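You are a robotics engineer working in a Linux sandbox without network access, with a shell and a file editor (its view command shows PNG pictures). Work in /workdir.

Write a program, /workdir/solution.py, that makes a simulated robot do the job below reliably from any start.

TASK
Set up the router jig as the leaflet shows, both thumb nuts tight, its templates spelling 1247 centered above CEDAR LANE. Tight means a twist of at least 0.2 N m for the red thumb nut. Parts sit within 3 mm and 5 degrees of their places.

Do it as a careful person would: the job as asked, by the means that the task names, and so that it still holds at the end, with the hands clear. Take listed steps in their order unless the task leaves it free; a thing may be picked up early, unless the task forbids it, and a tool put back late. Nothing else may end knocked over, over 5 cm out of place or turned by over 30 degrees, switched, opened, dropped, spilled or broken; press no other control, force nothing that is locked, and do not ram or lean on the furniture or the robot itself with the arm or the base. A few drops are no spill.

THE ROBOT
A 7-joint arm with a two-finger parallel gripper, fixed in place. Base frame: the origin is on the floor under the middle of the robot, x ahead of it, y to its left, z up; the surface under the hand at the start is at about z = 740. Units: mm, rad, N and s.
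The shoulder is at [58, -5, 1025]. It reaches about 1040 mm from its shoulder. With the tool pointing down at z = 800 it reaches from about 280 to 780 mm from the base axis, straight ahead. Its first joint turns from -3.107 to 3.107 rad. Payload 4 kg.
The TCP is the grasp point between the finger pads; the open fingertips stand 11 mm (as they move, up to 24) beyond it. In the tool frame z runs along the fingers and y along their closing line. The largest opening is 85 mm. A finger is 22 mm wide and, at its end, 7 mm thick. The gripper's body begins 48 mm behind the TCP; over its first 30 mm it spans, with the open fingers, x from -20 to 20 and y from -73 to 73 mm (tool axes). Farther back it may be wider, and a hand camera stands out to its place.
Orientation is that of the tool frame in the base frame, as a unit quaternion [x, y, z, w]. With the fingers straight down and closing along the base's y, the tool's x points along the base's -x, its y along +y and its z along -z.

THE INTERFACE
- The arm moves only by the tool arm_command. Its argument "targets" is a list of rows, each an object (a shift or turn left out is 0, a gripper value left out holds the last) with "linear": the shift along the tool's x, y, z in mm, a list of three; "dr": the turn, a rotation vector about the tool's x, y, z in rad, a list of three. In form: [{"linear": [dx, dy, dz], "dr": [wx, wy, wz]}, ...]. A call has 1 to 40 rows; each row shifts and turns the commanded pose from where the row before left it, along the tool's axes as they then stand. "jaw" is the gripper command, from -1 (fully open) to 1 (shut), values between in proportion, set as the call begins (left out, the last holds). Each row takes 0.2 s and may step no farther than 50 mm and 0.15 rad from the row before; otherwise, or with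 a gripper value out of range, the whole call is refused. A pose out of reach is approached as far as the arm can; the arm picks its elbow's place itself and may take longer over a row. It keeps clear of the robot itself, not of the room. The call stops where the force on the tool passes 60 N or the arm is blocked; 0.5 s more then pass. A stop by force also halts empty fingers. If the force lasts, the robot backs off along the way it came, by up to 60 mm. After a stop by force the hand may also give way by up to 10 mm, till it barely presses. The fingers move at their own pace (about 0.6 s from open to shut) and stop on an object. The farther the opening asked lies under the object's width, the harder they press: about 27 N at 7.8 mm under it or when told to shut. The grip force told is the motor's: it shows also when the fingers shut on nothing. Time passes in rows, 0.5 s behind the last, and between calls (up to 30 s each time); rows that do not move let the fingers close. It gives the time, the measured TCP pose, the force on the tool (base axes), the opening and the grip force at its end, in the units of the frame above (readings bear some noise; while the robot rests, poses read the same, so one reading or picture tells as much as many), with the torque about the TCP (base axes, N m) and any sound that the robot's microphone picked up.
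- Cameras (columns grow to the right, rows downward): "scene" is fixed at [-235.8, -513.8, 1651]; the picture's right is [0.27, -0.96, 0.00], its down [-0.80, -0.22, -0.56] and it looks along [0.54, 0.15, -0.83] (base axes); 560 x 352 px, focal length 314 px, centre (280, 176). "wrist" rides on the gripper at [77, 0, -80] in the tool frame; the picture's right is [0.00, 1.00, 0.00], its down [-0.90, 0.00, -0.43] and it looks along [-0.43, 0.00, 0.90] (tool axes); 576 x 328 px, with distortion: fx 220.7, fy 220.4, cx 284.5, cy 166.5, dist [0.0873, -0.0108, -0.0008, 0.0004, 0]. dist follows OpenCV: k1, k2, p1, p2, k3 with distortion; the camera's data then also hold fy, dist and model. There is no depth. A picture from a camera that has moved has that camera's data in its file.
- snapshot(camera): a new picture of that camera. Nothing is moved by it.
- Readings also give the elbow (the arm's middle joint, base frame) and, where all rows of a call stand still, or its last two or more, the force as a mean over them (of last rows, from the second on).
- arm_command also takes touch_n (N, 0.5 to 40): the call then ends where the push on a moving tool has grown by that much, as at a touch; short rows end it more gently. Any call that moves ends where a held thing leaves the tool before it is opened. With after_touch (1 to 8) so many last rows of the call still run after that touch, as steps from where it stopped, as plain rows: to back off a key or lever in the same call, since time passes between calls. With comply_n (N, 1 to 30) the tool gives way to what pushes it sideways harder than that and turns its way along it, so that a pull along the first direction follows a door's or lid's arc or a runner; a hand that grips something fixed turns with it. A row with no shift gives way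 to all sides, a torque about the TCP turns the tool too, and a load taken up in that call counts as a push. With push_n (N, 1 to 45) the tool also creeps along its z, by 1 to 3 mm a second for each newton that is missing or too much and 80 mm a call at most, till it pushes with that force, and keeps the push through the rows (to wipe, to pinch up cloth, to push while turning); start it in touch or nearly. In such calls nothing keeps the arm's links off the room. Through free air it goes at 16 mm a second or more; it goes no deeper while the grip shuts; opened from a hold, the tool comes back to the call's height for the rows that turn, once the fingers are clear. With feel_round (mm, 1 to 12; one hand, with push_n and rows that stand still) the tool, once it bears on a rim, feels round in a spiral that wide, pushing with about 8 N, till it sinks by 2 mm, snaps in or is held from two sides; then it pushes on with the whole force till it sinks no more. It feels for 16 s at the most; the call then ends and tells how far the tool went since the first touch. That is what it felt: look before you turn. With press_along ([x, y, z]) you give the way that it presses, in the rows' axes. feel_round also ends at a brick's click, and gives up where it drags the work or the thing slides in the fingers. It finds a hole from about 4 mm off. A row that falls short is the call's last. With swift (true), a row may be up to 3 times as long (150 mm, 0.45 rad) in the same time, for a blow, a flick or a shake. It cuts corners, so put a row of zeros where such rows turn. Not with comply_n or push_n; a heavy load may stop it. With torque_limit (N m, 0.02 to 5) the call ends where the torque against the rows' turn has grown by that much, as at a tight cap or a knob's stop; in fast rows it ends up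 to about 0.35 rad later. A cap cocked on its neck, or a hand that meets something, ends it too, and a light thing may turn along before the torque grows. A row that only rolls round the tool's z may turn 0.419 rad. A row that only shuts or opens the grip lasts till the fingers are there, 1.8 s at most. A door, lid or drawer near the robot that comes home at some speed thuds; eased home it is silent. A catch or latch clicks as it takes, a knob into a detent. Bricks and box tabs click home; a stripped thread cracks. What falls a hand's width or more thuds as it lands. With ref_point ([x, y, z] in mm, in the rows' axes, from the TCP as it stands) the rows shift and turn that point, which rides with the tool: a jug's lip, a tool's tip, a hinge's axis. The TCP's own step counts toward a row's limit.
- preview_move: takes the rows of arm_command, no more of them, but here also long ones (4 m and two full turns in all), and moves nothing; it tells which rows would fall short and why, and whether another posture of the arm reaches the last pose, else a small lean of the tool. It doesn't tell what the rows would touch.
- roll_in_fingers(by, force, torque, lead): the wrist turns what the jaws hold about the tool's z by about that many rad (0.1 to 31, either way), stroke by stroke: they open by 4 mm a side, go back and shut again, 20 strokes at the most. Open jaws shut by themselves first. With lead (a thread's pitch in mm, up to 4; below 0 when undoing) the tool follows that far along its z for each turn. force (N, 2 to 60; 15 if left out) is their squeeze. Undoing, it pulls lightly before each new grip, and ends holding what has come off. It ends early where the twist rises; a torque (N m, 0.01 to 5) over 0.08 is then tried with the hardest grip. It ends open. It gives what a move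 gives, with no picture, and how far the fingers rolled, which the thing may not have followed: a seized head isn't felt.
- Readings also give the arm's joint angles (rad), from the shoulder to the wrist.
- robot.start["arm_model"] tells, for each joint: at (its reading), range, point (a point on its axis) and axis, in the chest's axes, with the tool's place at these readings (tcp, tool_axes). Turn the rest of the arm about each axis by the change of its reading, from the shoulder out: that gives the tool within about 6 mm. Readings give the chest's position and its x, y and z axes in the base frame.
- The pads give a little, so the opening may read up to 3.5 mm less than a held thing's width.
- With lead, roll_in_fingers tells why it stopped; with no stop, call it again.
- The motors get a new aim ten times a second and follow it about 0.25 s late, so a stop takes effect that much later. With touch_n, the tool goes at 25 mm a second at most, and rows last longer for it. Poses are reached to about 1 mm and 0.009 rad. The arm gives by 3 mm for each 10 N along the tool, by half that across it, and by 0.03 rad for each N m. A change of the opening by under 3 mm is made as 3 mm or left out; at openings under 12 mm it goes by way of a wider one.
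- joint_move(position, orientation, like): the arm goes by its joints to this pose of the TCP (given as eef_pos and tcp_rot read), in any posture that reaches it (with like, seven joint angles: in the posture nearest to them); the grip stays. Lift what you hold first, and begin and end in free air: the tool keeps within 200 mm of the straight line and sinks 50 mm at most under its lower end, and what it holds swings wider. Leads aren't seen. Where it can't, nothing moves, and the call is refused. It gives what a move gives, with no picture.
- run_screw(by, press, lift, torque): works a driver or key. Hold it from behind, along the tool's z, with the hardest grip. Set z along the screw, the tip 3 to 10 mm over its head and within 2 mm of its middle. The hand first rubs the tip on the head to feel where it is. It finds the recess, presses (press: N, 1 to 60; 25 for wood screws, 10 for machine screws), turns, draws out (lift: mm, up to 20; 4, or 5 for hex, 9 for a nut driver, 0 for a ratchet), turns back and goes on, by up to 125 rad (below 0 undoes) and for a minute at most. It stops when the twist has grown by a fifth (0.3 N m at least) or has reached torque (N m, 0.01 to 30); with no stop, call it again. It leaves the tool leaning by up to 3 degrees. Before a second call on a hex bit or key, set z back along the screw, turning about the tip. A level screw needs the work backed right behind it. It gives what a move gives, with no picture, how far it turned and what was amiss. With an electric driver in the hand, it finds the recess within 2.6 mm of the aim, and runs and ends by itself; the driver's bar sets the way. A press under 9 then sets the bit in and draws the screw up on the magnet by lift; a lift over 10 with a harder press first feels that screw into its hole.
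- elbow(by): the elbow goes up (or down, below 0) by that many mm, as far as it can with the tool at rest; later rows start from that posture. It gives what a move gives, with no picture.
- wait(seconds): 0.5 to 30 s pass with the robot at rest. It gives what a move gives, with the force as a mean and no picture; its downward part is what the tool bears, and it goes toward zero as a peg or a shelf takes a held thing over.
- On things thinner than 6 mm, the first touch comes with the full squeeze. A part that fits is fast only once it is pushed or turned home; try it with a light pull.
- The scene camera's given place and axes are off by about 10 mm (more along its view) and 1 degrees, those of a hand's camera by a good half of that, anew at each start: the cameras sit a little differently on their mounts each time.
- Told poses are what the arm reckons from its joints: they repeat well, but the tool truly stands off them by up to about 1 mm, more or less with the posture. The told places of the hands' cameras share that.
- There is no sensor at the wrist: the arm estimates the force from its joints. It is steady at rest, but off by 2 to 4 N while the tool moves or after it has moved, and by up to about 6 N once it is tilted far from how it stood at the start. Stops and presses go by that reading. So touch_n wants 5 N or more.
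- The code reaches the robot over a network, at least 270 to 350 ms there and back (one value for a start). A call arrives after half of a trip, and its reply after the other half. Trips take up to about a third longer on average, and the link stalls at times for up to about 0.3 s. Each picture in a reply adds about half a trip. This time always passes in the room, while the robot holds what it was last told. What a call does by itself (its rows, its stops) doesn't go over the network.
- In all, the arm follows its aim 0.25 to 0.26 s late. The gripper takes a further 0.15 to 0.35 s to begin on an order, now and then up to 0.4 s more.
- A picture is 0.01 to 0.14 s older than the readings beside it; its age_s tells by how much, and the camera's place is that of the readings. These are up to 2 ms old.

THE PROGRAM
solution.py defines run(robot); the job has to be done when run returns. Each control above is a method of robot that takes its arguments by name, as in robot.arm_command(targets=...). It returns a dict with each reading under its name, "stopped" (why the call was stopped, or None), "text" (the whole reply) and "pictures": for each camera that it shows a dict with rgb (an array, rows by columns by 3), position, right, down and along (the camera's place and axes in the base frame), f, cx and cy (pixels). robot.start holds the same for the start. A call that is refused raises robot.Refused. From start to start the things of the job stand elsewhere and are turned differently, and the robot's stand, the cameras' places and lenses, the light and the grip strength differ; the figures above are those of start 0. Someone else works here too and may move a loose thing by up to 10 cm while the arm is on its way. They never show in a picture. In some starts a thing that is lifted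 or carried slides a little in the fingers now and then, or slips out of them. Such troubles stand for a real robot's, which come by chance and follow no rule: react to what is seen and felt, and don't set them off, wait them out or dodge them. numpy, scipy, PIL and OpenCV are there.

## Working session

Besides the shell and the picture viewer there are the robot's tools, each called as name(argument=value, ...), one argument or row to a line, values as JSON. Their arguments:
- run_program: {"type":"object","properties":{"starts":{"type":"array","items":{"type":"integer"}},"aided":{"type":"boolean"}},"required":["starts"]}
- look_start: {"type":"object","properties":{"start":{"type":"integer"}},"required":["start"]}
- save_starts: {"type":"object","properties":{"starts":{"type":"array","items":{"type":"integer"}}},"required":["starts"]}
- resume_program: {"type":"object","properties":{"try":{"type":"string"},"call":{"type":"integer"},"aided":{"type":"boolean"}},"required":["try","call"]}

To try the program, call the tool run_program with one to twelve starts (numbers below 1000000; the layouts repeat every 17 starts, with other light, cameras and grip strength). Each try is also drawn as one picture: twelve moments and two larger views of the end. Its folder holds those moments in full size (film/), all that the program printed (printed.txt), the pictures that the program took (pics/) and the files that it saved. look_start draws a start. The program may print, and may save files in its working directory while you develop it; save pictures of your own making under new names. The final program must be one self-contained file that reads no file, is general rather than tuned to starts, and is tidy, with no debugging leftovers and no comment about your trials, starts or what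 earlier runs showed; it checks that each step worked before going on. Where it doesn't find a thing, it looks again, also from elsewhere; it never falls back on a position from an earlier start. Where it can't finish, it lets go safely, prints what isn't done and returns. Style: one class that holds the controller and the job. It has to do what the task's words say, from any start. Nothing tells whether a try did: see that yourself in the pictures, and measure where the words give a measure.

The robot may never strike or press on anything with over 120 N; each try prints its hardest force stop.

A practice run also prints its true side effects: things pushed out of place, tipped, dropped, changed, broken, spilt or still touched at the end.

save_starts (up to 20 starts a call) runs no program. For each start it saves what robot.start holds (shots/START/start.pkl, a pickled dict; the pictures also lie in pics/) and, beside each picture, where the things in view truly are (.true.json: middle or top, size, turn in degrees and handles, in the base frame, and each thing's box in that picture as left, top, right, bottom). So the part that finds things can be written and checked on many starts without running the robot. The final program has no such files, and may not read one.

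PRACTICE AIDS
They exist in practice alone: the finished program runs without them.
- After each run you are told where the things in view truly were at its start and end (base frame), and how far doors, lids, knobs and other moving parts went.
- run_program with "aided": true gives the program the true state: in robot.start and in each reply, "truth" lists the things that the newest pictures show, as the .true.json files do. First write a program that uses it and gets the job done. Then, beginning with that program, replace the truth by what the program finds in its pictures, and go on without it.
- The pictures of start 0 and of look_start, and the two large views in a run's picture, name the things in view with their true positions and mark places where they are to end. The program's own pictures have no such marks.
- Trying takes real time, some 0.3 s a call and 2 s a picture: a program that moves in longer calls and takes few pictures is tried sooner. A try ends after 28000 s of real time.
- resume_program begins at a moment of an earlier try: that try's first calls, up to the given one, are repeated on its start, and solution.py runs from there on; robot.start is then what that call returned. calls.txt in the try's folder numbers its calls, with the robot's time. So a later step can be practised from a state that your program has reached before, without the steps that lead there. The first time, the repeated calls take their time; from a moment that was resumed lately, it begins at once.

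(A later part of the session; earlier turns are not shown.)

```bash
cd /workdir && cat src/a_head.py src/b_init.py
```

```text
"""Set up the router letter jig: rails, clamp bars, thumb nuts, then 1247 above CEDAR LANE.

Poses are 4 x 4 matrices in mm. A part's frame lies in the middle of its top face, with z up and y
along the line on which it is gripped. The jig's frame lies in the middle of the bed, level with the
tops of its end blocks, with x along the writing and y toward the leaflet.
"""
from functools import lru_cache
from itertools import product
from types import SimpleNamespace as Record

import cv2
import numpy as np
from scipy.optimize import least_squares
from scipy.spatial.transform import Rotation

# The words, each with its row (1 is nearer the leaflet) and its first column.
WORDS = (("1247", 1, 3), ("CEDAR", -1, 0), ("LANE", -1, 6))

THICK, RAIL_TOP = 10.0, 11.0  # rails, bars and templates are equally thick
POST_X, POST_Y, STUD_TOP, DOWEL_TOP, BOARD_WIDTH = 205.0, 60.0, 33.0, 20.0, 148.0
PIN_Y, PIN_HEIGHT, COLUMNS = 17.0, 7.0, 36.0 * (np.arange(10) - 4.5)
NUT_RADIUS, NUT_HEIGHT, THREAD_PITCH, THREAD_LENGTH = 12.5, 15.0, 1.0, 6.0
TABLE_Z, JIG_HEIGHT, MAT_HEIGHT, RACK_HEIGHT = 740.0, 38.0, 8.0, 16.0

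GRIP_DEPTH = 8.5  # of the fingertips under a part's top
CRUISE = STUD_TOP + 14  # the hand and what it holds travel this high over the jig
NEAR, FAR = 160.0, 260.0  # heights of the camera for close and for wide views
TOUCH, TIGHT = 6.0, 0.4  # N, N m
SLACK = 2.0  # a part counts as seated up to this far over its place
DETOUR = 8.0  # the cost of a grip with which a part can only be set aside
WIDE_OPEN = 85.0
LEVEL = (20, 20, 3, .0003, .01, .1)  # how far off the pose of something that lies level may be


def shape(size, tint, faces=((0, 0),), thick=THICK, holes=(), bore=0.0, pegs=(), peg_tint=(-.5, -.5, -.5)):
    """A kind of thing: level faces of that size, with holes, and round pegs (x, y, foot, top, radius, rounding).

    A tint is a mix of R, G, B in which a face or peg stands out from what lies behind it.
    """
    return Record(size=size, tint=np.reshape(tint, (-1, 3)).astype(float), faces=faces, thick=thick, holes=holes, bore=bore,
                  pegs=np.reshape(pegs, (-1, 6)).astype(float), peg_tint=peg_tint)


SHAPES = {
    "bed": shape((452, 170), (1, 0, -1), thick=JIG_HEIGHT, peg_tint=(-1, 0, 1),
                 pegs=[(x, y, 10, DOWEL_TOP if y else STUD_TOP, 3, 1)
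                       for x in (-POST_X, POST_X) for y in (-POST_Y, 0, POST_Y)]),
    "wide rail": shape((440, 43), (-.4, 0, 1), holes=[(-POST_X, 0), (POST_X, 0)], bore=3.5,
                       pegs=[(x, y, 0, PIN_HEIGHT, 2, 2) for x in COLUMNS for y in (-PIN_Y, PIN_Y)]),
    "narrow rail": shape((440, 14), (-.4, 0, 1), holes=[(-POST_X, 0), (POST_X, 0)], bore=3.5,
                         pegs=[(x, 0, 0, PIN_HEIGHT, 2, 2) for x in COLUMNS]),
    "clamp bar": shape((150, 24), [(-1, 0, .3), (-1.2, 0, 1.2)],
                       holes=[(-POST_Y, 0), (0, 0), (POST_Y, 0)], bore=3.3),
    "thumb nut": shape((2 * NUT_RADIUS,) * 2, (0, 0, 0), faces=(), thick=NUT_HEIGHT, holes=[(0, 0)], bore=3,
                       pegs=[(0, 0, -9.5, 0, NUT_RADIUS, 1), (0, 0, -NUT_HEIGHT, -9.5, 7.5, 0)], peg_tint=(.7, -1, -.2)),
    "digit": shape((34, 54), (-1, 0, 1), holes=[(0, -21.5), (0, 21.5)], bore=2.5),
    "letter": shape((34, 54), (1, 0, -1), holes=[(0, -21.5), (0, 21.5)], bore=2.5),
}
RAILS, TEMPLATES = ("wide rail", "narrow rail"), ("digit", "letter")
RIM, HOLE, PEG = range(3)  # the sorts of edge

# The strokes cut into the templates, as runs of x, y in mm.
GLYPHS = {
    "1": [(3.5, 13, 3.5, -13), (2.5, 12, -3, 6.5)],
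    "2": [(-6.5, 10.5, -3, 12, 2, 12, 5.5, 9.5, 6.2, 5, 4, 0, -6.5, -11.7, 6.5, -11.7)],
    "4": [(4.5, 13, 4.5, -13), (-1, 7.5, -7.8, -5.3, -1, -5.5), (5, -5.5, 7.8, -5.5)],
    "5": [(5, 12, -5, 12, -6.2, 0), (-1.5, 2, 2, 1.5, 5.5, -1.5, 6.2, -6, 4, -10.5, -1, -12, -6.3, -10.3)],
    "7": [(-6.5, 12, 6, 12, -3.5, -13)],
    "A": [(-9.2, -13, 0, 12.5, 9.2, -13), (-1.2, -6.2, 1.2, -6.2)],
    "C": [(-.7, 11.7, -3, 10.5, -6, 6, -7, 0, -6, -6, -3, -10.5, -.7, -11.7), (4.2, 11.5, 6.5, 10.3),
          (4.2, -11.5, 6.5, -10.3)],
    "D": [(-8.7, 13, -8.7, -13), (-3, 12, 2, 11.5, 6.5, 8, 8.8, 2, 8.8, -2, 6.5, -8, 2, -11.5, -3, -12)],
    "E": [(-6.2, 13, -6.2, -13), (-.5, 12, 6, 12), (-.5, 0, 5, 0), (-.5, -12, 6, -12)],
    "L": [(-6.2, 13, -6.2, -11.7, 6.5, -11.7)],
    "M": [(-9.5, -13, -9.5, 13), (-8, 12, -2.3, -6.5), (2.3, -6.5, 8, 12), (9.5, 13, 9.5, -13)],
    "N": [(-7.5, 13, -7.5, -13), (-1.9, 5.5, 6.5, -12), (7.5, 13, 7.5, -13)],
    "R": [(-7, 13, -7, -13), (-1.2, 12, 2, 11.5, 5.3, 8.5, 5.8, 4, 3.5, -.5, -1.2, -2), (0, -2, 6.5, -13)],
}


class Failed(Exception):
    """A step that did not work."""


# ---------------------------------------------------------------------------------------- geometry

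def frame(position=(0, 0, 0), turn=(0, 0, 0)):
    """A pose from a position and a rotation vector or matrix."""
    pose = np.eye(4)
    turn = np.array(turn, float)
    pose[:3, :3] = turn if turn.ndim == 2 else cv2.Rodrigues(turn)[0]
    pose[:3, 3] = position
    return pose


def flat(x=0.0, y=0.0, z=0.0, yaw=0.0):
    return frame((x, y, z), (0, 0, yaw))


def inverse(pose):
    return frame(-pose[:3, 3] @ pose[:3, :3], pose[:3, :3].T)


def carry(pose, points):
    return np.asarray(points, float) @ pose[:3, :3].T + pose[:3, 3]


def turn_of(pose):
    return Rotation.from_matrix(pose[:3, :3]).as_rotvec()


def nudged(pose, shift=(0, 0, 0), turn=(0, 0, 0)):
    """The pose shifted along, and turned in place about, the base's axes."""
    return frame(pose[:3, 3] + shift, frame(turn=turn)[:3, :3] @ pose[:3, :3])


def yaw_of(pose):
    return np.arctan2(pose[1, 0], pose[0, 0])


def tilt_of(pose):
    return np.arccos(np.clip(pose[2, 2], -1, 1))


def gap(pose, other):
    return norm(pose[:3, 3] - other[:3, 3])


def wrap(angle):
    return (angle + np.pi) % (2 * np.pi) - np.pi


def norm(vectors):
    return np.linalg.norm(vectors, axis=-1)


def squared_up(axes):
    """The rotation nearest to three rounded axes."""
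    u, _, vt = np.linalg.svd(np.array(axes, float).T)
    return u @ vt


def grid(xs, ys, z=0.0):
    x, y = np.meshgrid(xs, ys)
    return np.stack([x, y, np.full_like(x, z, dtype=float)], -1)


def ring(centre, radius, count):
    """Points on a level circle, and their outward normals."""
    angles = np.arange(count) * 2 * np.pi / count
    normals = np.stack([np.cos(angles), np.sin(angles), 0 * angles], -1)
    return np.array([*centre, 0.0]) + radius * normals, normals


def between(start, end, pace=20.0):
    """Poses on the straight way to the end, a row apart."""
    shift, turn = end[:3, 3] - start[:3, 3], turn_of(end @ inverse(start))
    count = int(max(norm(shift) / pace, norm(turn) / 0.14)) + 1
    return [nudged(start, part * shift, part * turn) for part in np.arange(1, count + 1) / count]


def route(*corners):
    """Rows from corner to corner, with a row of rest at each; legs too short to matter are left out."""
    rows = []
    for corner in corners[1:]:
        start = rows[-1] if rows else corners[0]
        if gap(start, corner) > 2:
            rows += between(start, corner) + [corner]
    return rows


def skin(box, spacing):
    """Points on the faces of a box that is given by two corners."""
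    axes = [np.linspace(low, high, int((high - low) / spacing) + 2) for low, high in zip(*box)]
    points = np.stack(np.meshgrid(*axes), -1).reshape(-1, 3)
    return points[np.any((points == box[0]) | (points == box[1]), 1)]


# ------------------------------------------------------------------------------------------ shapes

def face_edges(kind):
    """The level edges of a thing, clear of its corners: rows of point, outward normal and sort."""
    form, rows = SHAPES[kind], []
    for middle in form.faces:
        for axis, side in product((0, 1), (-1, 1)):
            reach, normal = form.size[1 - axis] / 2 - 3, side * np.eye(3)[axis]
            places = np.linspace(-reach, reach, int(4 * reach ** 0.6))
            if kind == "bed" and axis == 1:  # between the end blocks lies the narrower work board
                rows += [[x, side * BOARD_WIDTH / 2, 0, *normal, RIM] for x in np.linspace(-178, 178, 90)]
                places = np.add.outer((-POST_X, POST_X), np.linspace(-16, 16, 20)).ravel()
            rows += [[*((*middle, 0) + normal * form.size[axis] / 2 + place * np.eye(3)[1 - axis]), *normal, RIM]
                     for place in places]
    for middle in form.holes:
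        rows += [[*point, *-normal, HOLE] for point, normal in zip(*ring(middle, form.bore, 16))]
    return np.array(rows)


def peg_outline(peg, eye):
    """The outline of a round peg as seen from the eye: rows of point, outward normal and sort."""
    x, y, foot, top, radius, rounding = peg
    points, normals = ring((x, y), radius, int(4 + 4 * radius))
    facing, rows = np.sum((eye - points) * normals, 1), []
    for z, up, bevel in ((top, 1, rounding), (foot, -1, 0)):
        outward = normals * abs(eye[2] - z) + np.outer(np.abs(facing), (0, 0, up))
        outward /= norm(outward)[:, None]
        rim = points + (0, 0, z) + bevel * (outward - normals - (0, 0, up))
        rows += list(np.c_[rim, outward, np.full(len(rim), PEG)][(facing > 0) != ((eye[2] - z) * up > 0)])
    away = np.array([x - eye[0], y - eye[1]])
    if norm(away) > 2 * radius:
        for side, z in product((-1, 1), np.linspace(foot, top - rounding, 5)[1:-1]):
            angle = np.arctan2(away[1], away[0]) + side * np.arccos(-radius / norm(away))
            rows.append([x + radius * np.cos(angle), y + radius * np.sin(angle), z, np.cos(angle), np.sin(angle), 0, PEG])
    return np.reshape(rows, (-1, 7))


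def edges_in_view(kind, eye):
    """The edges of a thing that show well from the eye: rows of point, outward normal and sort."""
    def steep(edges, up=1):
        return edges[norm(edges[:, :3] - eye) < 1.7 * up * eye[2]]

    pegs = SHAPES[kind].pegs
    outlines = [peg_outline(peg, eye) for peg in pegs]
    if kind != "thumb nut":
        return steep(np.vstack([EDGES[kind], *outlines]))
    rows = [steep(EDGES[kind]), steep(EDGES[kind] - NUT_HEIGHT * np.eye(7)[2], -1)]
    for outline, (_, _, foot, top, radius, _) in zip(outlines, pegs[::-1]):  # knob and collar hide each other
        rays = outline[:, :3] + np.arange(-30, 30)[:, None, None] * (outline[:, :3] - eye) / norm(eye)
        hidden = (norm(rays[..., :2]) < radius + 1) & (rays[..., 2] > foot - 0.5) & (rays[..., 2] < top + 0.5)
        rows.append(outline[~hidden.any(0)])
    return np.vstack(rows)


def solid_boxes(kind):
    """Boxes, as two corners each, that hold a thing's body and then its pegs."""
    form = SHAPES[kind]
    x, y = np.divide(form.size, 2)
    return np.array([((-x, -y, -form.thick), (x, y, 0))]
                    + [((x - r, y - r, min(foot, 0)), (x + r, y + r, top)) for x, y, foot, top, r, _ in form.pegs])


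def holes_of(part):
    return carry(part.pose, [(*hole, 0) for hole in SHAPES[part.kind].holes])


def corners_of(part):
    return carry(part.pose, list(product(*BOXES[part.kind][0].T)))


def levelled(kind, pose):
    """The pose without any slope of under 3 mm across the part, and along which of x and y that leaves it level."""
    if kind == "thumb nut":
        pose = pose @ flat(yaw=np.arctan2(-pose[2, 1], -pose[2, 0]))
    level = (np.abs(pose[2, :2]) * SHAPES[kind].size < 3) & (abs(pose[2, 2]) > 0.8)
    x, y = pose[2, :2] * level * np.sign(pose[2, 2])
    return pose @ frame(turn=(-y, x, 0)), level


def between_pads(grip, kind, share=1.0):
    """A part's pose in the tool frame, brought by that share to where the two pads centre and square it."""
    side = grip[:3, np.abs(grip[1, :2]).argmax()]
    turn = np.cross(side, (0, np.sign(side[1]), 0))
    if kind == "thumb nut":
        turn = grip[1, 2] * np.cross((0, 1, 0), grip[:3, 2])
    return nudged(grip, (0, -share * grip[1, 3], 0), share * turn)


def glyph_face(strokes):
    """A template's face, 1 where it is solid, at 2 pixels a mm over x -14 .. 14 and y -25 .. 25."""
    face = np.full((408, 232), 255, np.uint8)
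    for stroke in strokes:
        run = np.round(np.reshape(stroke, (-1, 2)) * 8 + (115.5, 203.5)).astype(np.int32)
        cv2.polylines(face, [run], False, 0, 28)
    face[:97] = face[311:] = 255
    for row in (32, 376):
        cv2.circle(face, (116, row), 20, 0, -1)
    return cv2.GaussianBlur(face.astype(np.float32) / 255, (0, 0), 5)[4::4, 4::4]


def fingertip(opening):
    """How far the fingertips stand beyond the TCP."""
    return float(np.interp(opening, (0, 20, 30, 42, 55, 64, 75, 85), (24, 24, 23.5, 22.3, 20, 18, 14.8, 11)))


def hand_boxes(opening):
    """Boxes in the tool frame, as two corners each, that hold the two fingers, then their links and the palm."""
    half, tip = opening / 2, fingertip(opening)
    boxes = [((-11.3, side * (half - .3), tip - 40), (11.3, side * (half + 7.3), tip + .3)) for side in (-1, 1)]
    for side in (-1, 1):
        boxes += [((-14, side * (half + 6), tip - 45), (14, side * (half + 16), tip - 20)),
                  ((-20, side * (half + 2), -70), (20, side * (half / 2 + 58), tip - 38))]
    return np.sort(np.array(boxes + [((-20, -45, -80), (20, 45, -48))], float), axis=1)


@lru_cache(maxsize=None)
def hand_points(opening):
    """Points on the hand, its camera and the wrist, in the tool frame."""
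    boxes = hand_boxes(opening)
    behind = np.array([((40, -48, -115), (102, 48, -68)), ((-48, -48, -300), (48, 48, -80))], float)
    return np.vstack([skin(box, spacing) for some, spacing in ((boxes[:2], 3), (boxes[2:], 9), (behind, 25))
                      for box in some])


def like_turns(kind):
    """The turns about z that leave a part looking the same."""
    return (0.0,) if kind in TEMPLATES else ANY_TURN if kind == "thumb nut" else (0.0, np.pi)


def grip_choices(kind):
    """The ways to grip a part, the plainest first.

    The hand turns about the part's z, leans about its closing line, rolls about its own x, shifts along
    the part, and opens by some play on either side. A template may also be gripped across, to set it aside.
    """
    turns = ANY_TURN[::3] if kind in TEMPLATES else like_turns(kind)
    shifts = (0, 3, -3, 6, -6, 9, -9) if kind in TEMPLATES else (0, 15, -15) if kind == "clamp bar" else (0,)
    rolls = (0, .04, -.04, .08, -.08) if kind in TEMPLATES else np.arange(-6, 7) * 0.05
    choices = [Record(turn=turn, lean=lean, roll=roll, shift=shift, play=play,
                      across=kind in TEMPLATES and abs(np.sin(turn)) > 0.5)
               for turn, lean, roll, shift, play in product(turns, (0, .2, -.2, .35, .5, .65), rolls, shifts, (4, 2))]
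    for choice in choices:
        choice.cost = (8 * abs(choice.lean) + 15 * abs(choice.roll) + 0.2 * abs(choice.shift) + 0.7 * (4 - choice.play)
                       + DETOUR * choice.across)
    return sorted(choices, key=lambda choice: choice.cost)


HALF_TURN, ANY_TURN = flat(yaw=np.pi), np.arange(12) * np.pi / 6
GRIPS = {kind: grip_choices(kind) for kind in SHAPES}
EDGES = {kind: face_edges(kind) for kind in SHAPES}
BOXES = {kind: solid_boxes(kind) for kind in SHAPES}
FACES = {sign: glyph_face(strokes) for sign, strokes in GLYPHS.items()}
FACE_POINTS = grid(np.arange(-28, 29) / 2, np.arange(-50, 51) / 2)
FINGERS_DOWN = frame(turn=(np.pi, 0, 0))  # the tool, with the camera on the side of +x


class RouterJigJob:
    """Looks, moves and does the job."""

    def __init__(self, robot):
        self.robot = robot
        self.state = robot.start
        self.arm = robot.start["arm_model"]
        self.chest = np.array(robot.start["chest position"])
        self.aim = self.tool()  # the commanded pose, from which the next rows start
        wrist = robot.start["pictures"]["wrist"]
        camera = frame(wrist["position"], squared_up([wrist[k] for k in ("right", "down", "along")]))
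        self.mount = inverse(frame(self.state["eef_pos"], squared_up(self.arm["tool_axes"]))) @ camera
        self.mount_error = np.eye(4)  # from where the hand camera is told to be to where it is
        self.calibrated = False
        self.balance = np.ones(3, np.float32)  # the gains of red, green and blue
        self.table = TABLE_Z
        self.jig = None
        self.loose, self.placed = [], []
        self.vacated, self.blocked = [], []  # where parts have lain, and where the fingers got no hold
        self.held = None  # the part in the fingers; its grip is its pose in the tool frame
```

```bash
cd /workdir && cat src/c_vision.py
```

```text
    # ------------------------------------------------------------------------------------ pictures

    def view_of(self, picture, opening=None):
        """A picture with its lens and pose; one from the hand also knows the tool's pose and opening."""
        told = frame(picture["position"], squared_up([picture[k] for k in ("right", "down", "along")]))
        lens = (picture["f"], picture.get("fy", picture["f"]), picture["cx"], picture["cy"])
        image = cv2.GaussianBlur(np.minimum(np.asarray(picture["rgb"], np.float32) * self.balance, 255), (0, 0), 0.5)
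        tool = None if opening is None else told @ inverse(self.mount)
        return Record(image=image, lens=lens, dist=picture.get("dist", np.zeros(5)), told=told, tool=tool,
                      opening=opening, stray=np.eye(4))

    def set_balance(self, view):
        """Take the commonest colour in a view, that of the bench, as grey from now on."""
        pixels = cv2.blur(view.image, (5, 5))[::4, ::4].reshape(-1, 3)
        hues = np.log(pixels[(pixels.min(1) > 20) & (pixels.max(1) < 245)])
        hues -= hues.mean(1, keepdims=True)
        cast = np.zeros(3)
        for scale in np.geomspace(0.2, 0.04, 12):
            cast = np.average(hues, 0, np.exp(-0.5 * (norm(hues - cast) / scale) ** 2))
        balance = self.balance * np.exp(-cast)
        balance = np.float32(balance / balance.min())
        view.image, self.balance = np.minimum(view.image * balance / self.balance, 255), balance
        return view

    def eye(self, view):
        return view.told if view.tool is None else view.told @ self.mount_error @ view.stray

    def project(self, view, points, eye=None):
        local = carry(inverse(self.eye(view) if eye is None else eye), points)
        x, y = np.moveaxis(np.clip(local[..., :2] / np.maximum(local[..., 2:], 1e-3), -1.6, 1.6), -1, 0)
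        k1, k2, p1, p2, k3 = view.dist
        fx, fy, cx, cy = view.lens
        r = x * x + y * y
        gain = 1 + r * (k1 + r * (k2 + r * k3))
        return np.stack([fx * (x * gain + 2 * p1 * x * y + p2 * (r + 2 * x * x)) + cx,
                         fy * (y * gain + p1 * (r + 2 * y * y) + 2 * p2 * x * y) + cy], -1)

    def in_sight(self, view, points):
        """Which points lie in the picture and are not hidden by the hand."""
        pixels = self.project(view, points)
        seen = np.all((pixels > 2) & (pixels < np.array(view.image.shape[1::-1]) - 3), -1)
        if view.tool is not None:
            eye = (self.mount @ self.mount_error)[:3, 3]
            rays = (carry(inverse(view.tool), points) - eye + 1e-9).astype(np.float32)
            slack = 0.0 if self.calibrated else 8.0
            for low, high in hand_boxes(view.opening):
                a, b = (low - slack - eye) / rays, (high + slack - eye) / rays
                enter, leave = np.minimum(a, b).max(-1), np.maximum(a, b).min(-1)
                seen &= (enter > leave) | (enter > 1) | (leave < 0)
        return seen

    @staticmethod
    def sample(view, pixels):
        where = pixels.astype(np.float32).reshape(-1, pixels.shape[-2], 2)
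        colours = cv2.remap(view.image, where, None, cv2.INTER_CUBIC, borderMode=cv2.BORDER_REPLICATE)
        return np.maximum(colours, 0).reshape(*pixels.shape[:-1], 3)

    def colours(self, view, points):
        """The colours that the view shows at a grid of points, and which of them are in sight."""
        return self.sample(view, self.project(view, points)), self.in_sight(view, points)

    # ------------------------------------------------------------------------------- fitting edges

    def match_edges(self, kind, pose, view, reach):
        """Find a thing's edges within reach pixels of where the pose puts them.

        Gives each edge's offset in pixels, how far to trust it, and how a small twist of the thing or of
        the camera would move it.
        """
        def pixel(local):
            return self.project(view, carry(pose, local))

        form, to_eye = SHAPES[kind], inverse(self.eye(view)) @ pose
        edges = edges_in_view(kind, inverse(to_eye)[:3, 3])
        for margin in (-1.5, 1.5):
            edges = edges[self.in_sight(view, carry(pose, edges[:, :3] + margin * edges[:, 3:6]))]
        if not len(edges):
            return np.zeros((0, 15))
        points, normals, sort = edges[:, :3], edges[:, 3:6], edges[:, 6]
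        centres = pixel(points)
        slopes = np.stack([pixel(points + 0.01 * axis) - centres for axis in np.eye(3)], -1) / 0.01
        along = np.einsum("nij,nj->ni", slopes, np.cross((0, 0, 1.0), normals))
        along /= np.maximum(norm(along), 1e-9)[:, None]
        across = along[:, ::-1] * (1, -1)
        across *= np.sign(np.einsum("ni,nij,nj->n", across, slopes, normals))[:, None]
        gains = np.einsum("ni,nij->nj", across, slopes)

        # Where the wall below a rim shows, the top stands out by being brighter; a sliver of wall blurs the edge.
        wall = np.where(sort == RIM, -gains[:, 2] * form.thick, 0)
        tint = np.select([(sort == PEG)[:, None, None], ((sort == HOLE) | (wall > 3))[:, None, None]],
                         [np.array(form.peg_tint), 0.5], form.tint)
        steps = np.arange(-reach - 1, reach + 1.01, 0.25)
        line = centres[:, None] + across[:, None] * steps[:, None]
        width = np.where(sort == RIM, 1.2, 0.4)[:, None, None] * along[:, None]
        profile = sum(self.sample(view, line + k * width) for k in (-1, 0, 1)) / 3
        fall = np.einsum("nsc,nkc->nsk", profile[:, :-4] - profile[:, 4:], tint).max(-1)
        steps = steps[2:-2]
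        peaks = (fall[:, 1:-1] >= fall[:, :-2]) & (fall[:, 1:-1] > fall[:, 2:])
        merit = np.where(peaks, fall[:, 1:-1], 0) * np.exp(-0.5 * (steps[1:-1] / reach) ** 2)
        best, each = merit.argmax(1) + 1, np.arange(len(points))
        before, top, after = (fall[each, best + k] for k in (-1, 0, 1))
        offset = steps[best] + 0.125 * (before - after) / np.minimum(before - 2 * top + after, -1e-6)
        strength = np.where(merit.max(1) > 1.0, top, 0.0)
        trust = strength ** 2 / (strength ** 2 + 36) * np.select([sort == HOLE, wall > 3, wall > 0.4], [20, 2, .2], 5)
        seen_gains = gains @ to_eye[:3, :3].T
        return np.c_[np.where(strength > 0, offset, 9.0), trust, sort, gains, np.cross(points, gains),
                     -seen_gains, -np.cross(carry(to_eye, points), seen_gains)]

    def fit(self, kind, pose, views, reaches=(5, 3, 2, 1.5), spread=(20, 20, 5, .3, .3, .5)):
        """Fit a thing to its edges in the views; spread is how far each of its six freedoms may be off.

        Each sort of edge may also seem swollen or shrunk. Gives the pose, the share of each sort of edge
        that agrees with it, as a score the share of the outline in the worst view, and the last linear system.
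        """
        start, stiffness = pose, 1 / np.square([*spread, .3, .3, .3])
        for reach in reaches:
            matches = [self.match_edges(kind, pose, view, reach) for view in views]
            found = np.vstack(matches)
            if len(found) < 12:
                return Record(pose=pose, shares=np.zeros(3), score=0.0, sure=False, match=0.0)
            offset, trust, sorts = found[:, 0], found[:, 1], found[:, 2:3] == (RIM, HOLE, PEG)
            slopes = np.c_[found[:, 3:9], sorts]
            gone = inverse(start) @ pose
            gone, step = np.r_[gone[:3, 3], turn_of(gone), 0, 0, 0], np.zeros(9)
            for scale in np.geomspace(reach, max(0.35, reach / 6), 6):
                weight = trust / (1 + ((offset - slopes @ step) / scale) ** 2) ** 2
                system = (slopes.T * weight) @ slopes + np.diag(stiffness)
                step = np.linalg.solve(system, (slopes.T * weight) @ offset - stiffness * gone)
            pose = pose @ frame(step[:3], step[3:6])
        rest = offset - slopes @ step
        agree, outline = np.abs(rest) < 0.7, sorts[:, RIM if SHAPES[kind].faces else PEG]
        sources = np.repeat(np.arange(len(views)), [len(match) for match in matches])
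        scores = [agree[some].mean() for some in (outline & (sources == k) for k in range(len(views))) if some.sum() > 9]
        shares, score = agree @ sorts.astype(float) / np.maximum(sorts.sum(0), 1), min(scores, default=0.0)
        return Record(pose=pose, shares=shares, score=score, sure=score > 0.45 or shares[HOLE] > 0.75,
                      match=np.mean(np.exp(-2 * rest ** 2)), swell=step[6:], rest=rest, weight=weight, slopes=slopes,
                      camera_slopes=found[:, 9:], system=system, sources=sources)

    def fit_nut(self, middle, views):
        """Fit a nut that stands, leans, or lies on its rim or on its head."""
        lies = [(0, 0), (np.pi, 0), *product((np.pi / 4, np.pi / 2), np.arange(8) * np.pi / 4)]
        fits = [self.fit("thumb nut", flat(*middle, yaw) @ frame(turn=(0, tilt, 0)) @ flat(z=THICK / 2), views,
                         (10, 6, 4, 3, 2, 1.5), (20, 20, 10, .2, .2, .01)) for tilt, yaw in lies]
        return max(fits, key=lambda fitted: fitted.match + 0.05 * fitted.pose[2, 2])

    def measure(self, kind, pose, views):
        """Fit a part that lies by itself, and most likely level."""
        if kind == "thumb nut":
            rough = self.fit_nut(carry(pose, (0, 0, -THICK / 2)), views)
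        else:
            rough = self.fit(kind, pose, views, (8, 6, 4, 3, 2), (20, 20, 10, .2, .2, .3))
        pose, level = levelled(kind, rough.pose)
        return self.fit(kind, pose, views, (2, 1.5), (5, 5, 5, *np.where(level[::-1], .0003, .1), .1))

    # ------------------------------------------------------------------------------- finding parts

    def plan_view(self, view, height, pixel=1.0):
        """The level plane at that height as the view shows it: its points, colours and what is in sight."""
        eye = self.eye(view)
        above = eye[2, 3] - height
        middle = eye[:2, 3] + eye[:2, 2] * 0.5 * above
        span = np.arange(-1.25 * above, 1.25 * above, pixel)
        points = grid(middle[0] + span, middle[1] + span, height)
        seen = self.in_sight(view, points[::3, ::3]).astype(np.uint8)
        seen = cv2.erode(np.kron(seen, np.ones((3, 3), np.uint8))[:len(span), :len(span)], np.ones((5, 5)))
        return Record(points=points, image=self.sample(view, self.project(view, points)), seen=seen > 0)

    @staticmethod
    def dark_spots(plan, radius, least=0.15):
        """Round dark spots of about that radius: their places, and the colours around them."""
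        smooth = cv2.GaussianBlur(plan.image, (0, 0), 0.8)
        bright = smooth.max(-1) + 6
        shifts = np.round(ring((0, 0), radius + 1.7, 8)[0][:, :2]).astype(int)
        around = np.sort([np.roll(bright, shift, (0, 1)) for shift in shifts], 0)[1]
        depth = np.where(plan.seen, 1 - cv2.GaussianBlur(bright, (0, 0), radius / 2.5) / around, 0)
        rows, columns = np.nonzero((depth > least) & (depth == cv2.dilate(depth, np.ones((7, 7)))))
        size = len(bright)
        colours = np.median([smooth[(rows + r) % size, (columns + c) % size] for r, c in shifts], 0)
        return plan.points[rows, columns], colours.reshape(-1, 3)

    @staticmethod
    def hole_pairs(spots, kind, slack):
        """The level poses that put a part's two end holes on two of the spots."""
        first, last = np.array(SHAPES[kind].holes, float)[[0, -1]]
        gaps = norm(spots[:, None] - spots[None])
        own = np.arctan2(*(last - first)[::-1])
        return [flat(*(spots[i] + spots[j]) / 2, np.arctan2(*(spots[j] - spots[i])[1::-1]) - own)
                for i, j in np.argwhere(np.triu(np.abs(gaps - norm(last - first)) < slack))]

    def read_glyph(self, kind, pose, view):
        """The sign on a template: how well it matches, the sign, and the template's upright pose."""
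        colours, seen = self.colours(view, carry(pose, FACE_POINTS))
        if seen.mean() < 0.7:
            return 0.0, None, pose
        bright = colours.max(-1)
        face = (bright / (cv2.blur(cv2.dilate(bright, np.ones((13, 13))), (13, 13)) + 1))[seen]
        face = (face - face.mean()) / (face.std() + 1e-6)
        readings = [(float(np.mean(face * (model[seen] - model[seen].mean())) / model[seen].std()), sign, pose @ turn)
                    for sign in GLYPHS if sign.isdigit() == (kind == "digit")
                    for model, turn in ((FACES[sign], np.eye(4)), (FACES[sign][::-1, ::-1], HALF_TURN))]
        return max(readings, key=lambda reading: reading[0])

    def find_templates(self, view, plan):
        spots, colours = self.dark_spots(plan, SHAPES["digit"].bore)
        warmth = (colours[:, 0] - colours[:, 2]) / (colours.max(1) + 1)
        found = []
        for kind, which in (("digit", warmth < -0.15), ("letter", warmth > 0.3)):
            guesses = [self.read_glyph(kind, pose, view) for pose in self.hole_pairs(spots[which], kind, 8)]
            for (match, _, guess), tilt in product(sorted(guesses, key=lambda guess: -guess[0]), (0, .35, -.35)):
                if match > 0.3 + abs(tilt) / 2 and all(norm(guess[:2, 3] - other.pose[:2, 3]) > 25 for other in found):
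                    fitted = self.fit(kind, guess @ frame(turn=(0, tilt, 0)), [view], (4, 4, 3, 2, 1.5), (20, 20, 12, .3, .3, .5))
                    match, sign, pose = self.read_glyph(kind, fitted.pose, view)
                    if match > 0.75 and fitted.score > 0.4:
                        found.append(Record(kind=kind, sign=sign, pose=pose, score=match, view=view))
        return found

    def find_strips(self, kinds, views, plans):
        """The rails or clamp bars in the views, found by their end holes and tried by their edges."""
        def grey(colours):
            return np.ptp(colours, axis=-1) < 0.25 * (colours.max(-1) + 10)

        form, spots = SHAPES[kinds[0]], []
        for view, plan in zip(views, plans):
            places, colours = self.dark_spots(plan, form.bore, 0.3)
            spots += [Record(place=place, view=view, off=norm(place - self.eye(view)[:3, 3]))
                      for place in places[grey(colours)]]
        spots = [spot for spot in spots if not any(
            other.off < spot.off and other.view is not spot.view and norm(other.place - spot.place) < 6 for other in spots)]
        found, reach = [], form.holes[-1][0]
        for guess in self.hole_pairs(np.reshape([spot.place for spot in spots], (-1, 3)), kinds[0], reach / 6):
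            line = carry(guess, grid(np.linspace(-reach, reach, 40), [0.0]))
            ends = [min(spots, key=lambda spot: norm(spot.place - end)).view for end in line[0, [0, -1]]]
            ends = ends[:1] if ends[0] is ends[1] else ends
            if np.mean(np.concatenate([grey(colours[seen]) for colours, seen in
                                       (self.colours(view, line) for view in ends)])) < 0.8:
                continue
            for kind in kinds:
                fitted = self.fit(kind, guess, ends, (5, 4, 3, 2, 1.5), (20, 20, 20, .1, .15, .5))
                if fitted.score > 0.5 and np.all(fitted.shares >= ((0, .65, .4) if kind in RAILS else (0, .8, 0))):
                    found.append(Record(kind=kind, sign=None, pose=fitted.pose, score=fitted.shares.sum()))
        return found

    def find_nuts(self, view, plan):
        red, green, blue = np.moveaxis(plan.image, -1, 0)
        mask = np.uint8((red > 1.5 * green + 10) & (np.abs(green - blue) < 0.2 * (red - green)) & plan.seen)
        _, _, boxes, middles = cv2.connectedComponentsWithStats(cv2.morphologyEx(mask, cv2.MORPH_OPEN, np.ones((5, 5))))
        found = []
        for box, middle in zip(boxes[1:], middles[1:]):
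            if 250 < box[4] < 1500:
                fitted = self.fit_nut(plan.points[0, 0] + (*middle, 0), [view])
                if fitted.score > 0.6:
                    found.append(Record(kind="thumb nut", sign=None, pose=fitted.pose, score=fitted.match))
        return found

    def find_parts(self, views, levels):
        """The parts in the views whose tops lie near one of the levels, the best find for each."""
        found, kept = [], []
        for level in levels:
            plans = [self.plan_view(view, level) for view in views]
            if self.count(self.placed, RAILS) < 3:
                found += self.find_strips(RAILS, views, plans)
            for view, plan in zip(views, plans):
                found += self.find_templates(view, plan) + self.find_nuts(view, plan)
                found += self.find_strips(("clamp bar",), [view], [plan])
        for part in sorted(found, key=lambda part: -part.score):
            if self.table < part.pose[2, 3] < self.table + 90 and not any(self.alike(part, other) for other in kept):
                kept.append(Record(kind=part.kind, sign=part.sign, pose=levelled(part.kind, part.pose)[0]))
        return kept

    @staticmethod
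    def alike(part, other):
        """Whether two finds may be of one thing."""
        kin = part.kind == other.kind or {part.kind, other.kind} in (set(RAILS), set(TEMPLATES))
        offset = carry(inverse(other.pose), part.pose[:3, 3])
        return kin and np.all(np.abs(offset) < (*np.divide(SHAPES[other.kind].size, 2) + 2, 30))

    @staticmethod
    def count(parts, kinds):
        return sum(part.kind in kinds for part in parts)

    def find_bed(self, view):
        """The bed's rough pose and how well it matches: a broad board of light wood on a green base."""
        span = np.arange(-1000, 1000, 5.0)
        colours, seen = self.colours(view, grid(span, span, TABLE_Z + JIG_HEIGHT))
        red, green, blue = np.moveaxis(colours * seen[..., None], -1, 0)
        wood = np.clip((red - blue) / np.median(view.image) - 0.2, 0, 0.3) / 0.3 * (green > 0.55 * red)
        base = np.clip((green - red) / (green + red + 10) - 0.04, 0, 0.06) / 0.06
        near = np.hypot(*np.meshgrid(span, span)) < 850
        best = (-1.0, None)
        for yaw in np.radians(np.arange(0, 180, 3)):
            x, y = np.abs(np.moveaxis(carry(flat(yaw=-yaw), grid(span[148:253], span[148:253])), -1, 0))[:2]
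            board, beside = (x < 222) & (y < 70), (x < 240) & (y < 105) & ((x > 228) | (y > 80))
            board, beside = (np.float32(mask / mask.sum()) for mask in (board, beside))
            match = (cv2.filter2D(wood, -1, board - beside) + cv2.filter2D(base, -1, beside)) * near
            row, column = np.unravel_index(match.argmax(), match.shape)
            if match[row, column] > best[0]:
                best = (match[row, column], flat(span[column], span[row], TABLE_Z + JIG_HEIGHT, yaw))
        match, pose = best
        return match, pose if pose[:2, 1] @ pose[:2, 3] > 0 else pose @ HALF_TURN

    # --------------------------------------------------------------------- calibrating the camera

    def calibrate(self, views):
        """Find how the hand camera truly sits, from templates that are seen from several sides."""
        groups = []
        for view in views:
            for part in self.find_templates(view, self.plan_view(view, self.table + MAT_HEIGHT + THICK)):
                group = next((g for g in groups if g[0].sign == part.sign and gap(g[0].pose, part.pose) < 55), None)
                groups.append([part]) if group is None else group.append(part)
        groups = [group for group in groups if len(group) > 2]
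        if len(groups) < 4:
            raise Failed("too few templates are in sight to calibrate the camera")
        in_camera = [[(part.view.told, carry(inverse(self.eye(part.view)), holes_of(part))) for part in group]
                     for group in groups]

        def scatter(error):
            mount_error = frame(error[:3], error[3:] / 200)
            places = [np.array([carry(told @ mount_error, holes) for told, holes in finds]) for finds in in_camera]
            return np.concatenate([(place - np.median(place, 0)).ravel() for place in places] + [error / 30])

        error = least_squares(scatter, np.zeros(6), loss="soft_l1").x
        firsts = [inverse(self.eye(group[0].view)) @ group[0].pose for group in groups]
        self.mount_error, self.calibrated = frame(error[:3], error[3:] / 200), True
        marks = [Record(kind=group[0].kind, pose=self.eye(group[0].view) @ first,
                        views=[part.view for part in group]) for group, first in zip(groups, firsts)]
        self.refine_mount(marks, (6, 4, 3), (3, 2), (2, 1.5))
        self.table = np.median([mark.pose[2, 3] for mark in marks]) - MAT_HEIGHT - THICK
        return marks

    def refine_mount(self, marks, *rounds):
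        """Fit the camera's mount and the marks' poses to all their edges at once.

        Each view may also stray a little by itself, as the arm never stands just where it reckons.
        """
        views = list({id(view): view for mark in marks for view in mark.views}.values())
        stiffness = 1 / np.square([10, 10, 10, .05, .05, .05] + [.2, .2, .2, .0006, .0006, .0006] * len(views))
        for reaches in rounds:
            strays = np.ravel([np.zeros(6)] + [np.r_[view.stray[:3, 3], turn_of(view.stray)] for view in views])
            system, pull = np.diag(stiffness), -stiffness * strays
            fits = [self.fit(mark.kind, mark.pose, mark.views, reaches) for mark in marks]
            for mark, fitted in zip(marks, fits):
                mark.pose = fitted.pose
                if fitted.score > 0.3:
                    shares = np.array([[True] + [view is other for other in views] for view in mark.views])
                    slopes = (shares[fitted.sources, :, None] * fitted.camera_slopes[:, None]).reshape(-1, len(pull))
                    shared = (slopes.T * fitted.weight) @ fitted.slopes
                    system += (slopes.T * fitted.weight) @ slopes - shared @ np.linalg.solve(fitted.system, shared.T)
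                    pull += (slopes.T * fitted.weight) @ fitted.rest
            steps = [frame(step[:3], step[3:]) for step in np.linalg.solve(system, pull).reshape(-1, 6)]
            self.mount_error = self.mount_error @ steps[0]
            for view, step in zip(views, steps[1:]):
                view.stray = view.stray @ step
        if np.median([fitted.shares[HOLE] for fitted in fits]) < 0.75:
            raise Failed("the views do not agree on how the camera sits")
```

```bash
cd /workdir && cat src/d_move.py
```

```text
    # -------------------------------------------------------------------------------------- moving

    def call(self, control, **arguments):
        """Use one of the robot's controls; gives why it stopped, if it did."""
        self.state = getattr(self.robot, control)(**arguments)
        return self.state["stopped"]

    def tool(self):
        return frame(self.state["eef_pos"], Rotation.from_quat(self.state["tcp_rot"]).as_matrix())

    def bearing(self, pose):
        """The direction in which a pose lies from the arm's first joint, and its distance."""
        offset = (pose[:3, 3] - self.chest - self.arm["point"][0])[:2]
        return np.arctan2(offset[1], offset[0]), norm(offset)

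    def chain(self, angles):
        """The tool's pose at these joint angles, and how each joint moves it."""
        moved, axes, points = frame(self.chest), [], []
        for axis, point, angle in zip(np.array(self.arm["axis"]), self.arm["point"], angles - self.arm["at"]):
            axes.append(moved[:3, :3] @ axis)
            points.append(carry(moved, point))
            moved = moved @ frame(point, axis * angle) @ frame(np.negative(point))
        tool = moved @ frame(self.arm["tcp"], squared_up(self.arm["tool_axes"]))
        return tool, np.c_[np.cross(axes, tool[:3, 3] - points), axes]

    def posture(self, pose):
        """The joint angles that reach a pose with the elbow up, and how far they stay from their limits."""
        bearing = self.bearing(pose)[0]
        angles = np.array([bearing, 0.6, 0, 1.5, 0, 1.0, wrap(yaw_of(pose) - bearing)])
        free, scale = [0, 1, 3, 4, 5, 6], np.array([1, 1, 1, 300, 300, 300.0])
        for _ in range(25):
            tool, slopes = self.chain(angles)
            miss, slopes = np.r_[pose[:3, 3] - tool[:3, 3], turn_of(pose @ inverse(tool))] * scale, slopes[free] * scale
            if norm(miss) < 0.5:
                angles[6] = wrap(angles[6])
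                low, high = np.transpose(self.arm["range"])
                return angles, min(*(angles - low), *(high - angles), angles[3] - 0.3)
            step = np.linalg.solve(slopes @ slopes.T + 25 * np.eye(6), slopes @ miss)
            angles[free] += step * min(1, 0.5 / np.abs(step).max())
        return angles, -1.0

    def near_leaflet(self, pose):
        x, y, z = carry(inverse(self.jig) @ pose, hand_points(WIDE_OPEN)).T
        return np.any((np.abs(x) < 260) & (y > 120 + 0.65 * (z + JIG_HEIGHT)))

    def within_reach(self, pose):
        return not self.near_leaflet(pose) and self.posture(pose)[1] > 0.06

    def follow(self, poses, **options):
        """Move the tool through the poses, a row each; gives why it stopped, if it did."""
        for first in range(0, len(poses), 40):
            rows = []
            for pose in poses[first:first + 40]:
                step = inverse(self.aim) @ pose
                rows.append({"linear": step[:3, 3].tolist(), "dr": turn_of(step).tolist()})
                self.aim = frame(pose[:3, 3], squared_up(pose[:3, :3].T))
            stopped = self.call("arm_command", targets=rows, **options)
            if stopped:
                self.aim = self.tool()
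                return stopped
        return None

    def move(self, poses, **options):
        """Follow poses through free air."""
        stopped = self.follow(poses, **options)
        if stopped:
            raise Failed(f"a move was stopped: {stopped}")

    def set_opening(self, opening):
        self.follow([self.aim], jaw=1 - 2 * opening / WIDE_OPEN)

    def raised(self, pose, opening):
        """The pose, lifted as far as the hand and what it holds need to pass over everything."""
        points = hand_points(round(opening))
        if self.held:
            points = np.vstack([points, corners_of(Record(kind=self.held.kind, pose=self.held.grip))])
        return nudged(pose, (0, 0, max(0.0, self.jig[2, 3] + CRUISE - carry(pose, points)[:, 2].min())))

    def travel(self, goal, opening=None):
        """Go up, across and down to the goal; empty fingers take the given opening once they are up."""
        jaw = {"jaw": 1 - 2 * opening / WIDE_OPEN} if opening and abs(opening - self.state["width"]) > 2 else {}
        narrowest = min(self.state["width"], opening or WIDE_OPEN)
        start, end = self.raised(self.aim, narrowest), self.raised(goal, narrowest)
        turns = self.posture(end)[0] - self.state["joint angles"]
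        across = between(start, end, 35)
        straight = (gap(start, end) < 300 and np.abs(turns[[0, 2, 4, 6]]).max() < 0.45
                    and not any(self.near_leaflet(pose) for pose in across[:-1]))
        first, last = (start, end) if straight else self.swing_ends(start, end, narrowest)
        up, down = route(self.aim, start, first), route(last, end, goal)
        if up and (jaw or not straight):
            self.move(up[:-1])
            up = []
        if straight:
            self.move(up + across + [end] * bool(down) + down[:-1], **jaw)
        else:
            self.go_by_joints(last)
            if down or jaw:
                self.move(down[:-1] or [goal], **jaw)

    def swing_ends(self, start, end, opening):
        """Where a move by joints has to begin and end to pass the leaflet and not to sag onto anything."""
        def height(pose):
            return pose[2, 3] - self.raised(nudged(pose, (0, 0, -1000)), opening)[2, 3]

        for back in (0, 50, 100, 200):
            ends = [nudged(pose, -self.jig[:3, 1] * np.clip((inverse(self.jig) @ pose)[1, 3] + 100, 0, back))
                    for pose in (start, end)]
            first = self.posture(ends[0])[0] if back else self.state["joint angles"]
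            way = [self.chain(angles)[0] for angles in np.linspace(first, self.posture(ends[1])[0], 12)]
            if not any(self.near_leaflet(pose) for pose in way[1:-1]):
                break
        heights = [height(pose) for pose in way]
        sag = (np.linspace(heights[0], heights[-1], 12) - heights).max()
        return [nudged(pose, (0, 0, max(0.0, sag - height(pose)))) for pose in ends]

    def go_by_joints(self, goal):
        first, last = self.state["joint angles"], self.posture(goal)[0]
        try:
            stopped = self.call("joint_move", position=goal[:3, 3].tolist(), like=last.tolist(),
                                orientation=Rotation.from_matrix(goal[:3, :3]).as_quat().tolist())
        except self.robot.Refused:
            way = np.linspace(first, last, int(np.abs(last - first).sum() / 0.05) + 3)[1:-1]
            stopped = self.follow([self.chain(angles)[0] for angles in way] + [goal])
        self.aim = self.tool() if stopped else goal
        if stopped:
            raise Failed(f"a move was stopped: {stopped}")

    def settle(self, goal, arm, tolerance):
        """Bring the tool to the goal so that points at that arm from it are within tolerance, as seen from above.

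        The robot ends each move a little off and ignores very short ones, so it goes aside and comes anew.
        """
        turn_errors, shift_errors = [], []
        for _ in range(20):
            turn, shift = turn_of(self.tool() @ inverse(goal)), self.tool()[:3, 3] - goal[:3, 3]
            if abs(turn[2]) * arm > tolerance or norm(turn) > 0.012:
                turn_errors.append(turn_of(self.tool() @ inverse(self.aim)))
                turned = nudged(goal, turn=-np.sum(turn_errors, 0) / (len(turn_errors) + 2))
                aside = nudged(turned, turn=(0, 0, 0.025))
                self.move(between(self.aim, aside, 10) + [aside, turned])
            elif norm(shift[:2]) > tolerance or abs(shift[2]) > 1.5:
                shift_errors.append(self.tool()[:3, 3] - self.aim[:3, 3])
                shifted = frame(goal[:3, 3] - np.sum(shift_errors, 0) / (len(shift_errors) + 2), self.aim[:3, :3])
                self.move([nudged(shifted, aside) for aside in ((4, 0, 2), (4, 0, 2), (0, 4, 2), (0, 4, 2), (0, 0, 0))])
            else:
                return

    # ------------------------------------------------------------------------------------- looking

    def snapshot(self):
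        reply = self.robot.snapshot(camera="wrist")
        return self.view_of(reply["pictures"]["wrist"], self.state["width"])

    def look(self, point, height, heading, lean=0.2, back=0.0):
        """A view from that height over a point, or from as near as the arm gets.

        The camera is on the hand's side toward heading and stands back along that line; lean lifts it.
        """
        bearing, reach = self.bearing(frame(point))
        inward = np.sign(520 - reach) * np.array([np.cos(bearing), np.sin(bearing), 0])
        for shift, turn in product((0, 40, 80, 130, 200), (0, np.pi, np.pi / 2, -np.pi / 2)):
            turned = flat(yaw=heading + turn) @ FINGERS_DOWN @ frame(turn=(0, lean, 0))
            place = carry(flat(*point, heading + turn), (back, 0, height)) + shift * inward
            goal = frame(place - carry(turned, (self.mount @ self.mount_error)[:3, 3]), turned[:3, :3])
            goal = self.raised(goal, WIDE_OPEN)
            if self.within_reach(goal):
                self.travel(goal, WIDE_OPEN)
                return self.snapshot()
        raise Failed("a place to look from is out of reach")

    def look_over(self, x, y, z, height, heading, **options):
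        """The same, for a point and heading in the jig's frame."""
        return self.look(carry(self.jig, (x, y, z)), height, yaw_of(self.jig) + heading, **options)

    def note(self, views, *levels):
        """Bring the list of loose parts up to date with the views."""
        def plain(point):
            return any(self.in_sight(view, point + [(8, 8, 0), (8, -8, 0), (-8, 8, 0), (-8, -8, 0)]).all()
                       and norm((point - self.eye(view)[:3, 3])[:2]) < 0.8 * (self.eye(view)[2, 3] - point[2])
                       for view in views)

        found = [part for part in self.find_parts(views, levels or (self.table + 20, self.table + 55))
                 if not any(self.alike(part, other) and part.sign == other.sign for other in self.placed)]
        self.loose = found + [old for old in self.loose if not any(self.alike(old, part) for part in found)
                              and not all(plain(hole) for hole in holes_of(old))]

    def look_along(self, part, height):
        """A view from over each end of a part, with the hand turned no more than it must be."""
        reach = POST_X if part.kind in RAILS else 45
        heading = yaw_of(self.aim) + wrap(2 * (yaw_of(part.pose) - yaw_of(self.aim))) / 2
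        ends = sorted(carry(part.pose, [(-reach, 0, 0), (reach, 0, 0)]), key=lambda end: norm(end - self.aim[:3, 3]))
        return [self.look(end, height, heading) for end in ends]

    def look_around(self, part):
        """See where a part has got to."""
        self.note(self.look_along(part, FAR))

    def survey(self):
        """Find the jig, calibrate the hand camera over the templates, and list the loose parts."""
        match, self.jig = self.find_bed(self.set_balance(self.view_of(self.robot.start["pictures"]["scene"])))
        overview = self.set_balance(self.look_over(0, 0, 0, FAR + 40, np.pi / 2))
        match, self.jig = self.find_bed(overview)
        views, wide, ends = [], [], []
        for side in (-1, 1):
            out, x = np.pi * (side < 0), side * 365
            wide += [self.look_over(side * far, y, -20, FAR, out) for far, y in ((190, -150), (340, -80), (470, -20))]
            views += [wide[-2], self.look_over(x, -65, -20, 230, np.pi / 2 - side * 0.6, lean=0.6, back=-40),
                      self.look_over(x, -65, -20, NEAR, np.pi / 2, lean=-0.1, back=50),
                      self.look_over(x, -65, -20, 190, out + np.pi, lean=0.4)]
            ends += [self.look_over(x, 0, 0, NEAR, out + np.pi) for x in (side * POST_X, -side * POST_X)]
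        marks = self.calibrate(views)
        self.jig = self.fit("bed", self.find_bed(overview)[1], [overview], (12, 8, 5, 3, 2), LEVEL).pose
        self.refine_mount(marks + [Record(kind="bed", pose=self.jig, views=ends)], (5, 3, 2), (2, 1.5), (1.5,))
        fitted = self.fit("bed", self.jig, ends, spread=LEVEL)
        if fitted.score < 0.6:
            raise Failed("the bed is not where it seemed to be")
        self.jig = fitted.pose
        self.note(wide + views[1:4] + views[5:], self.table + 21)
```

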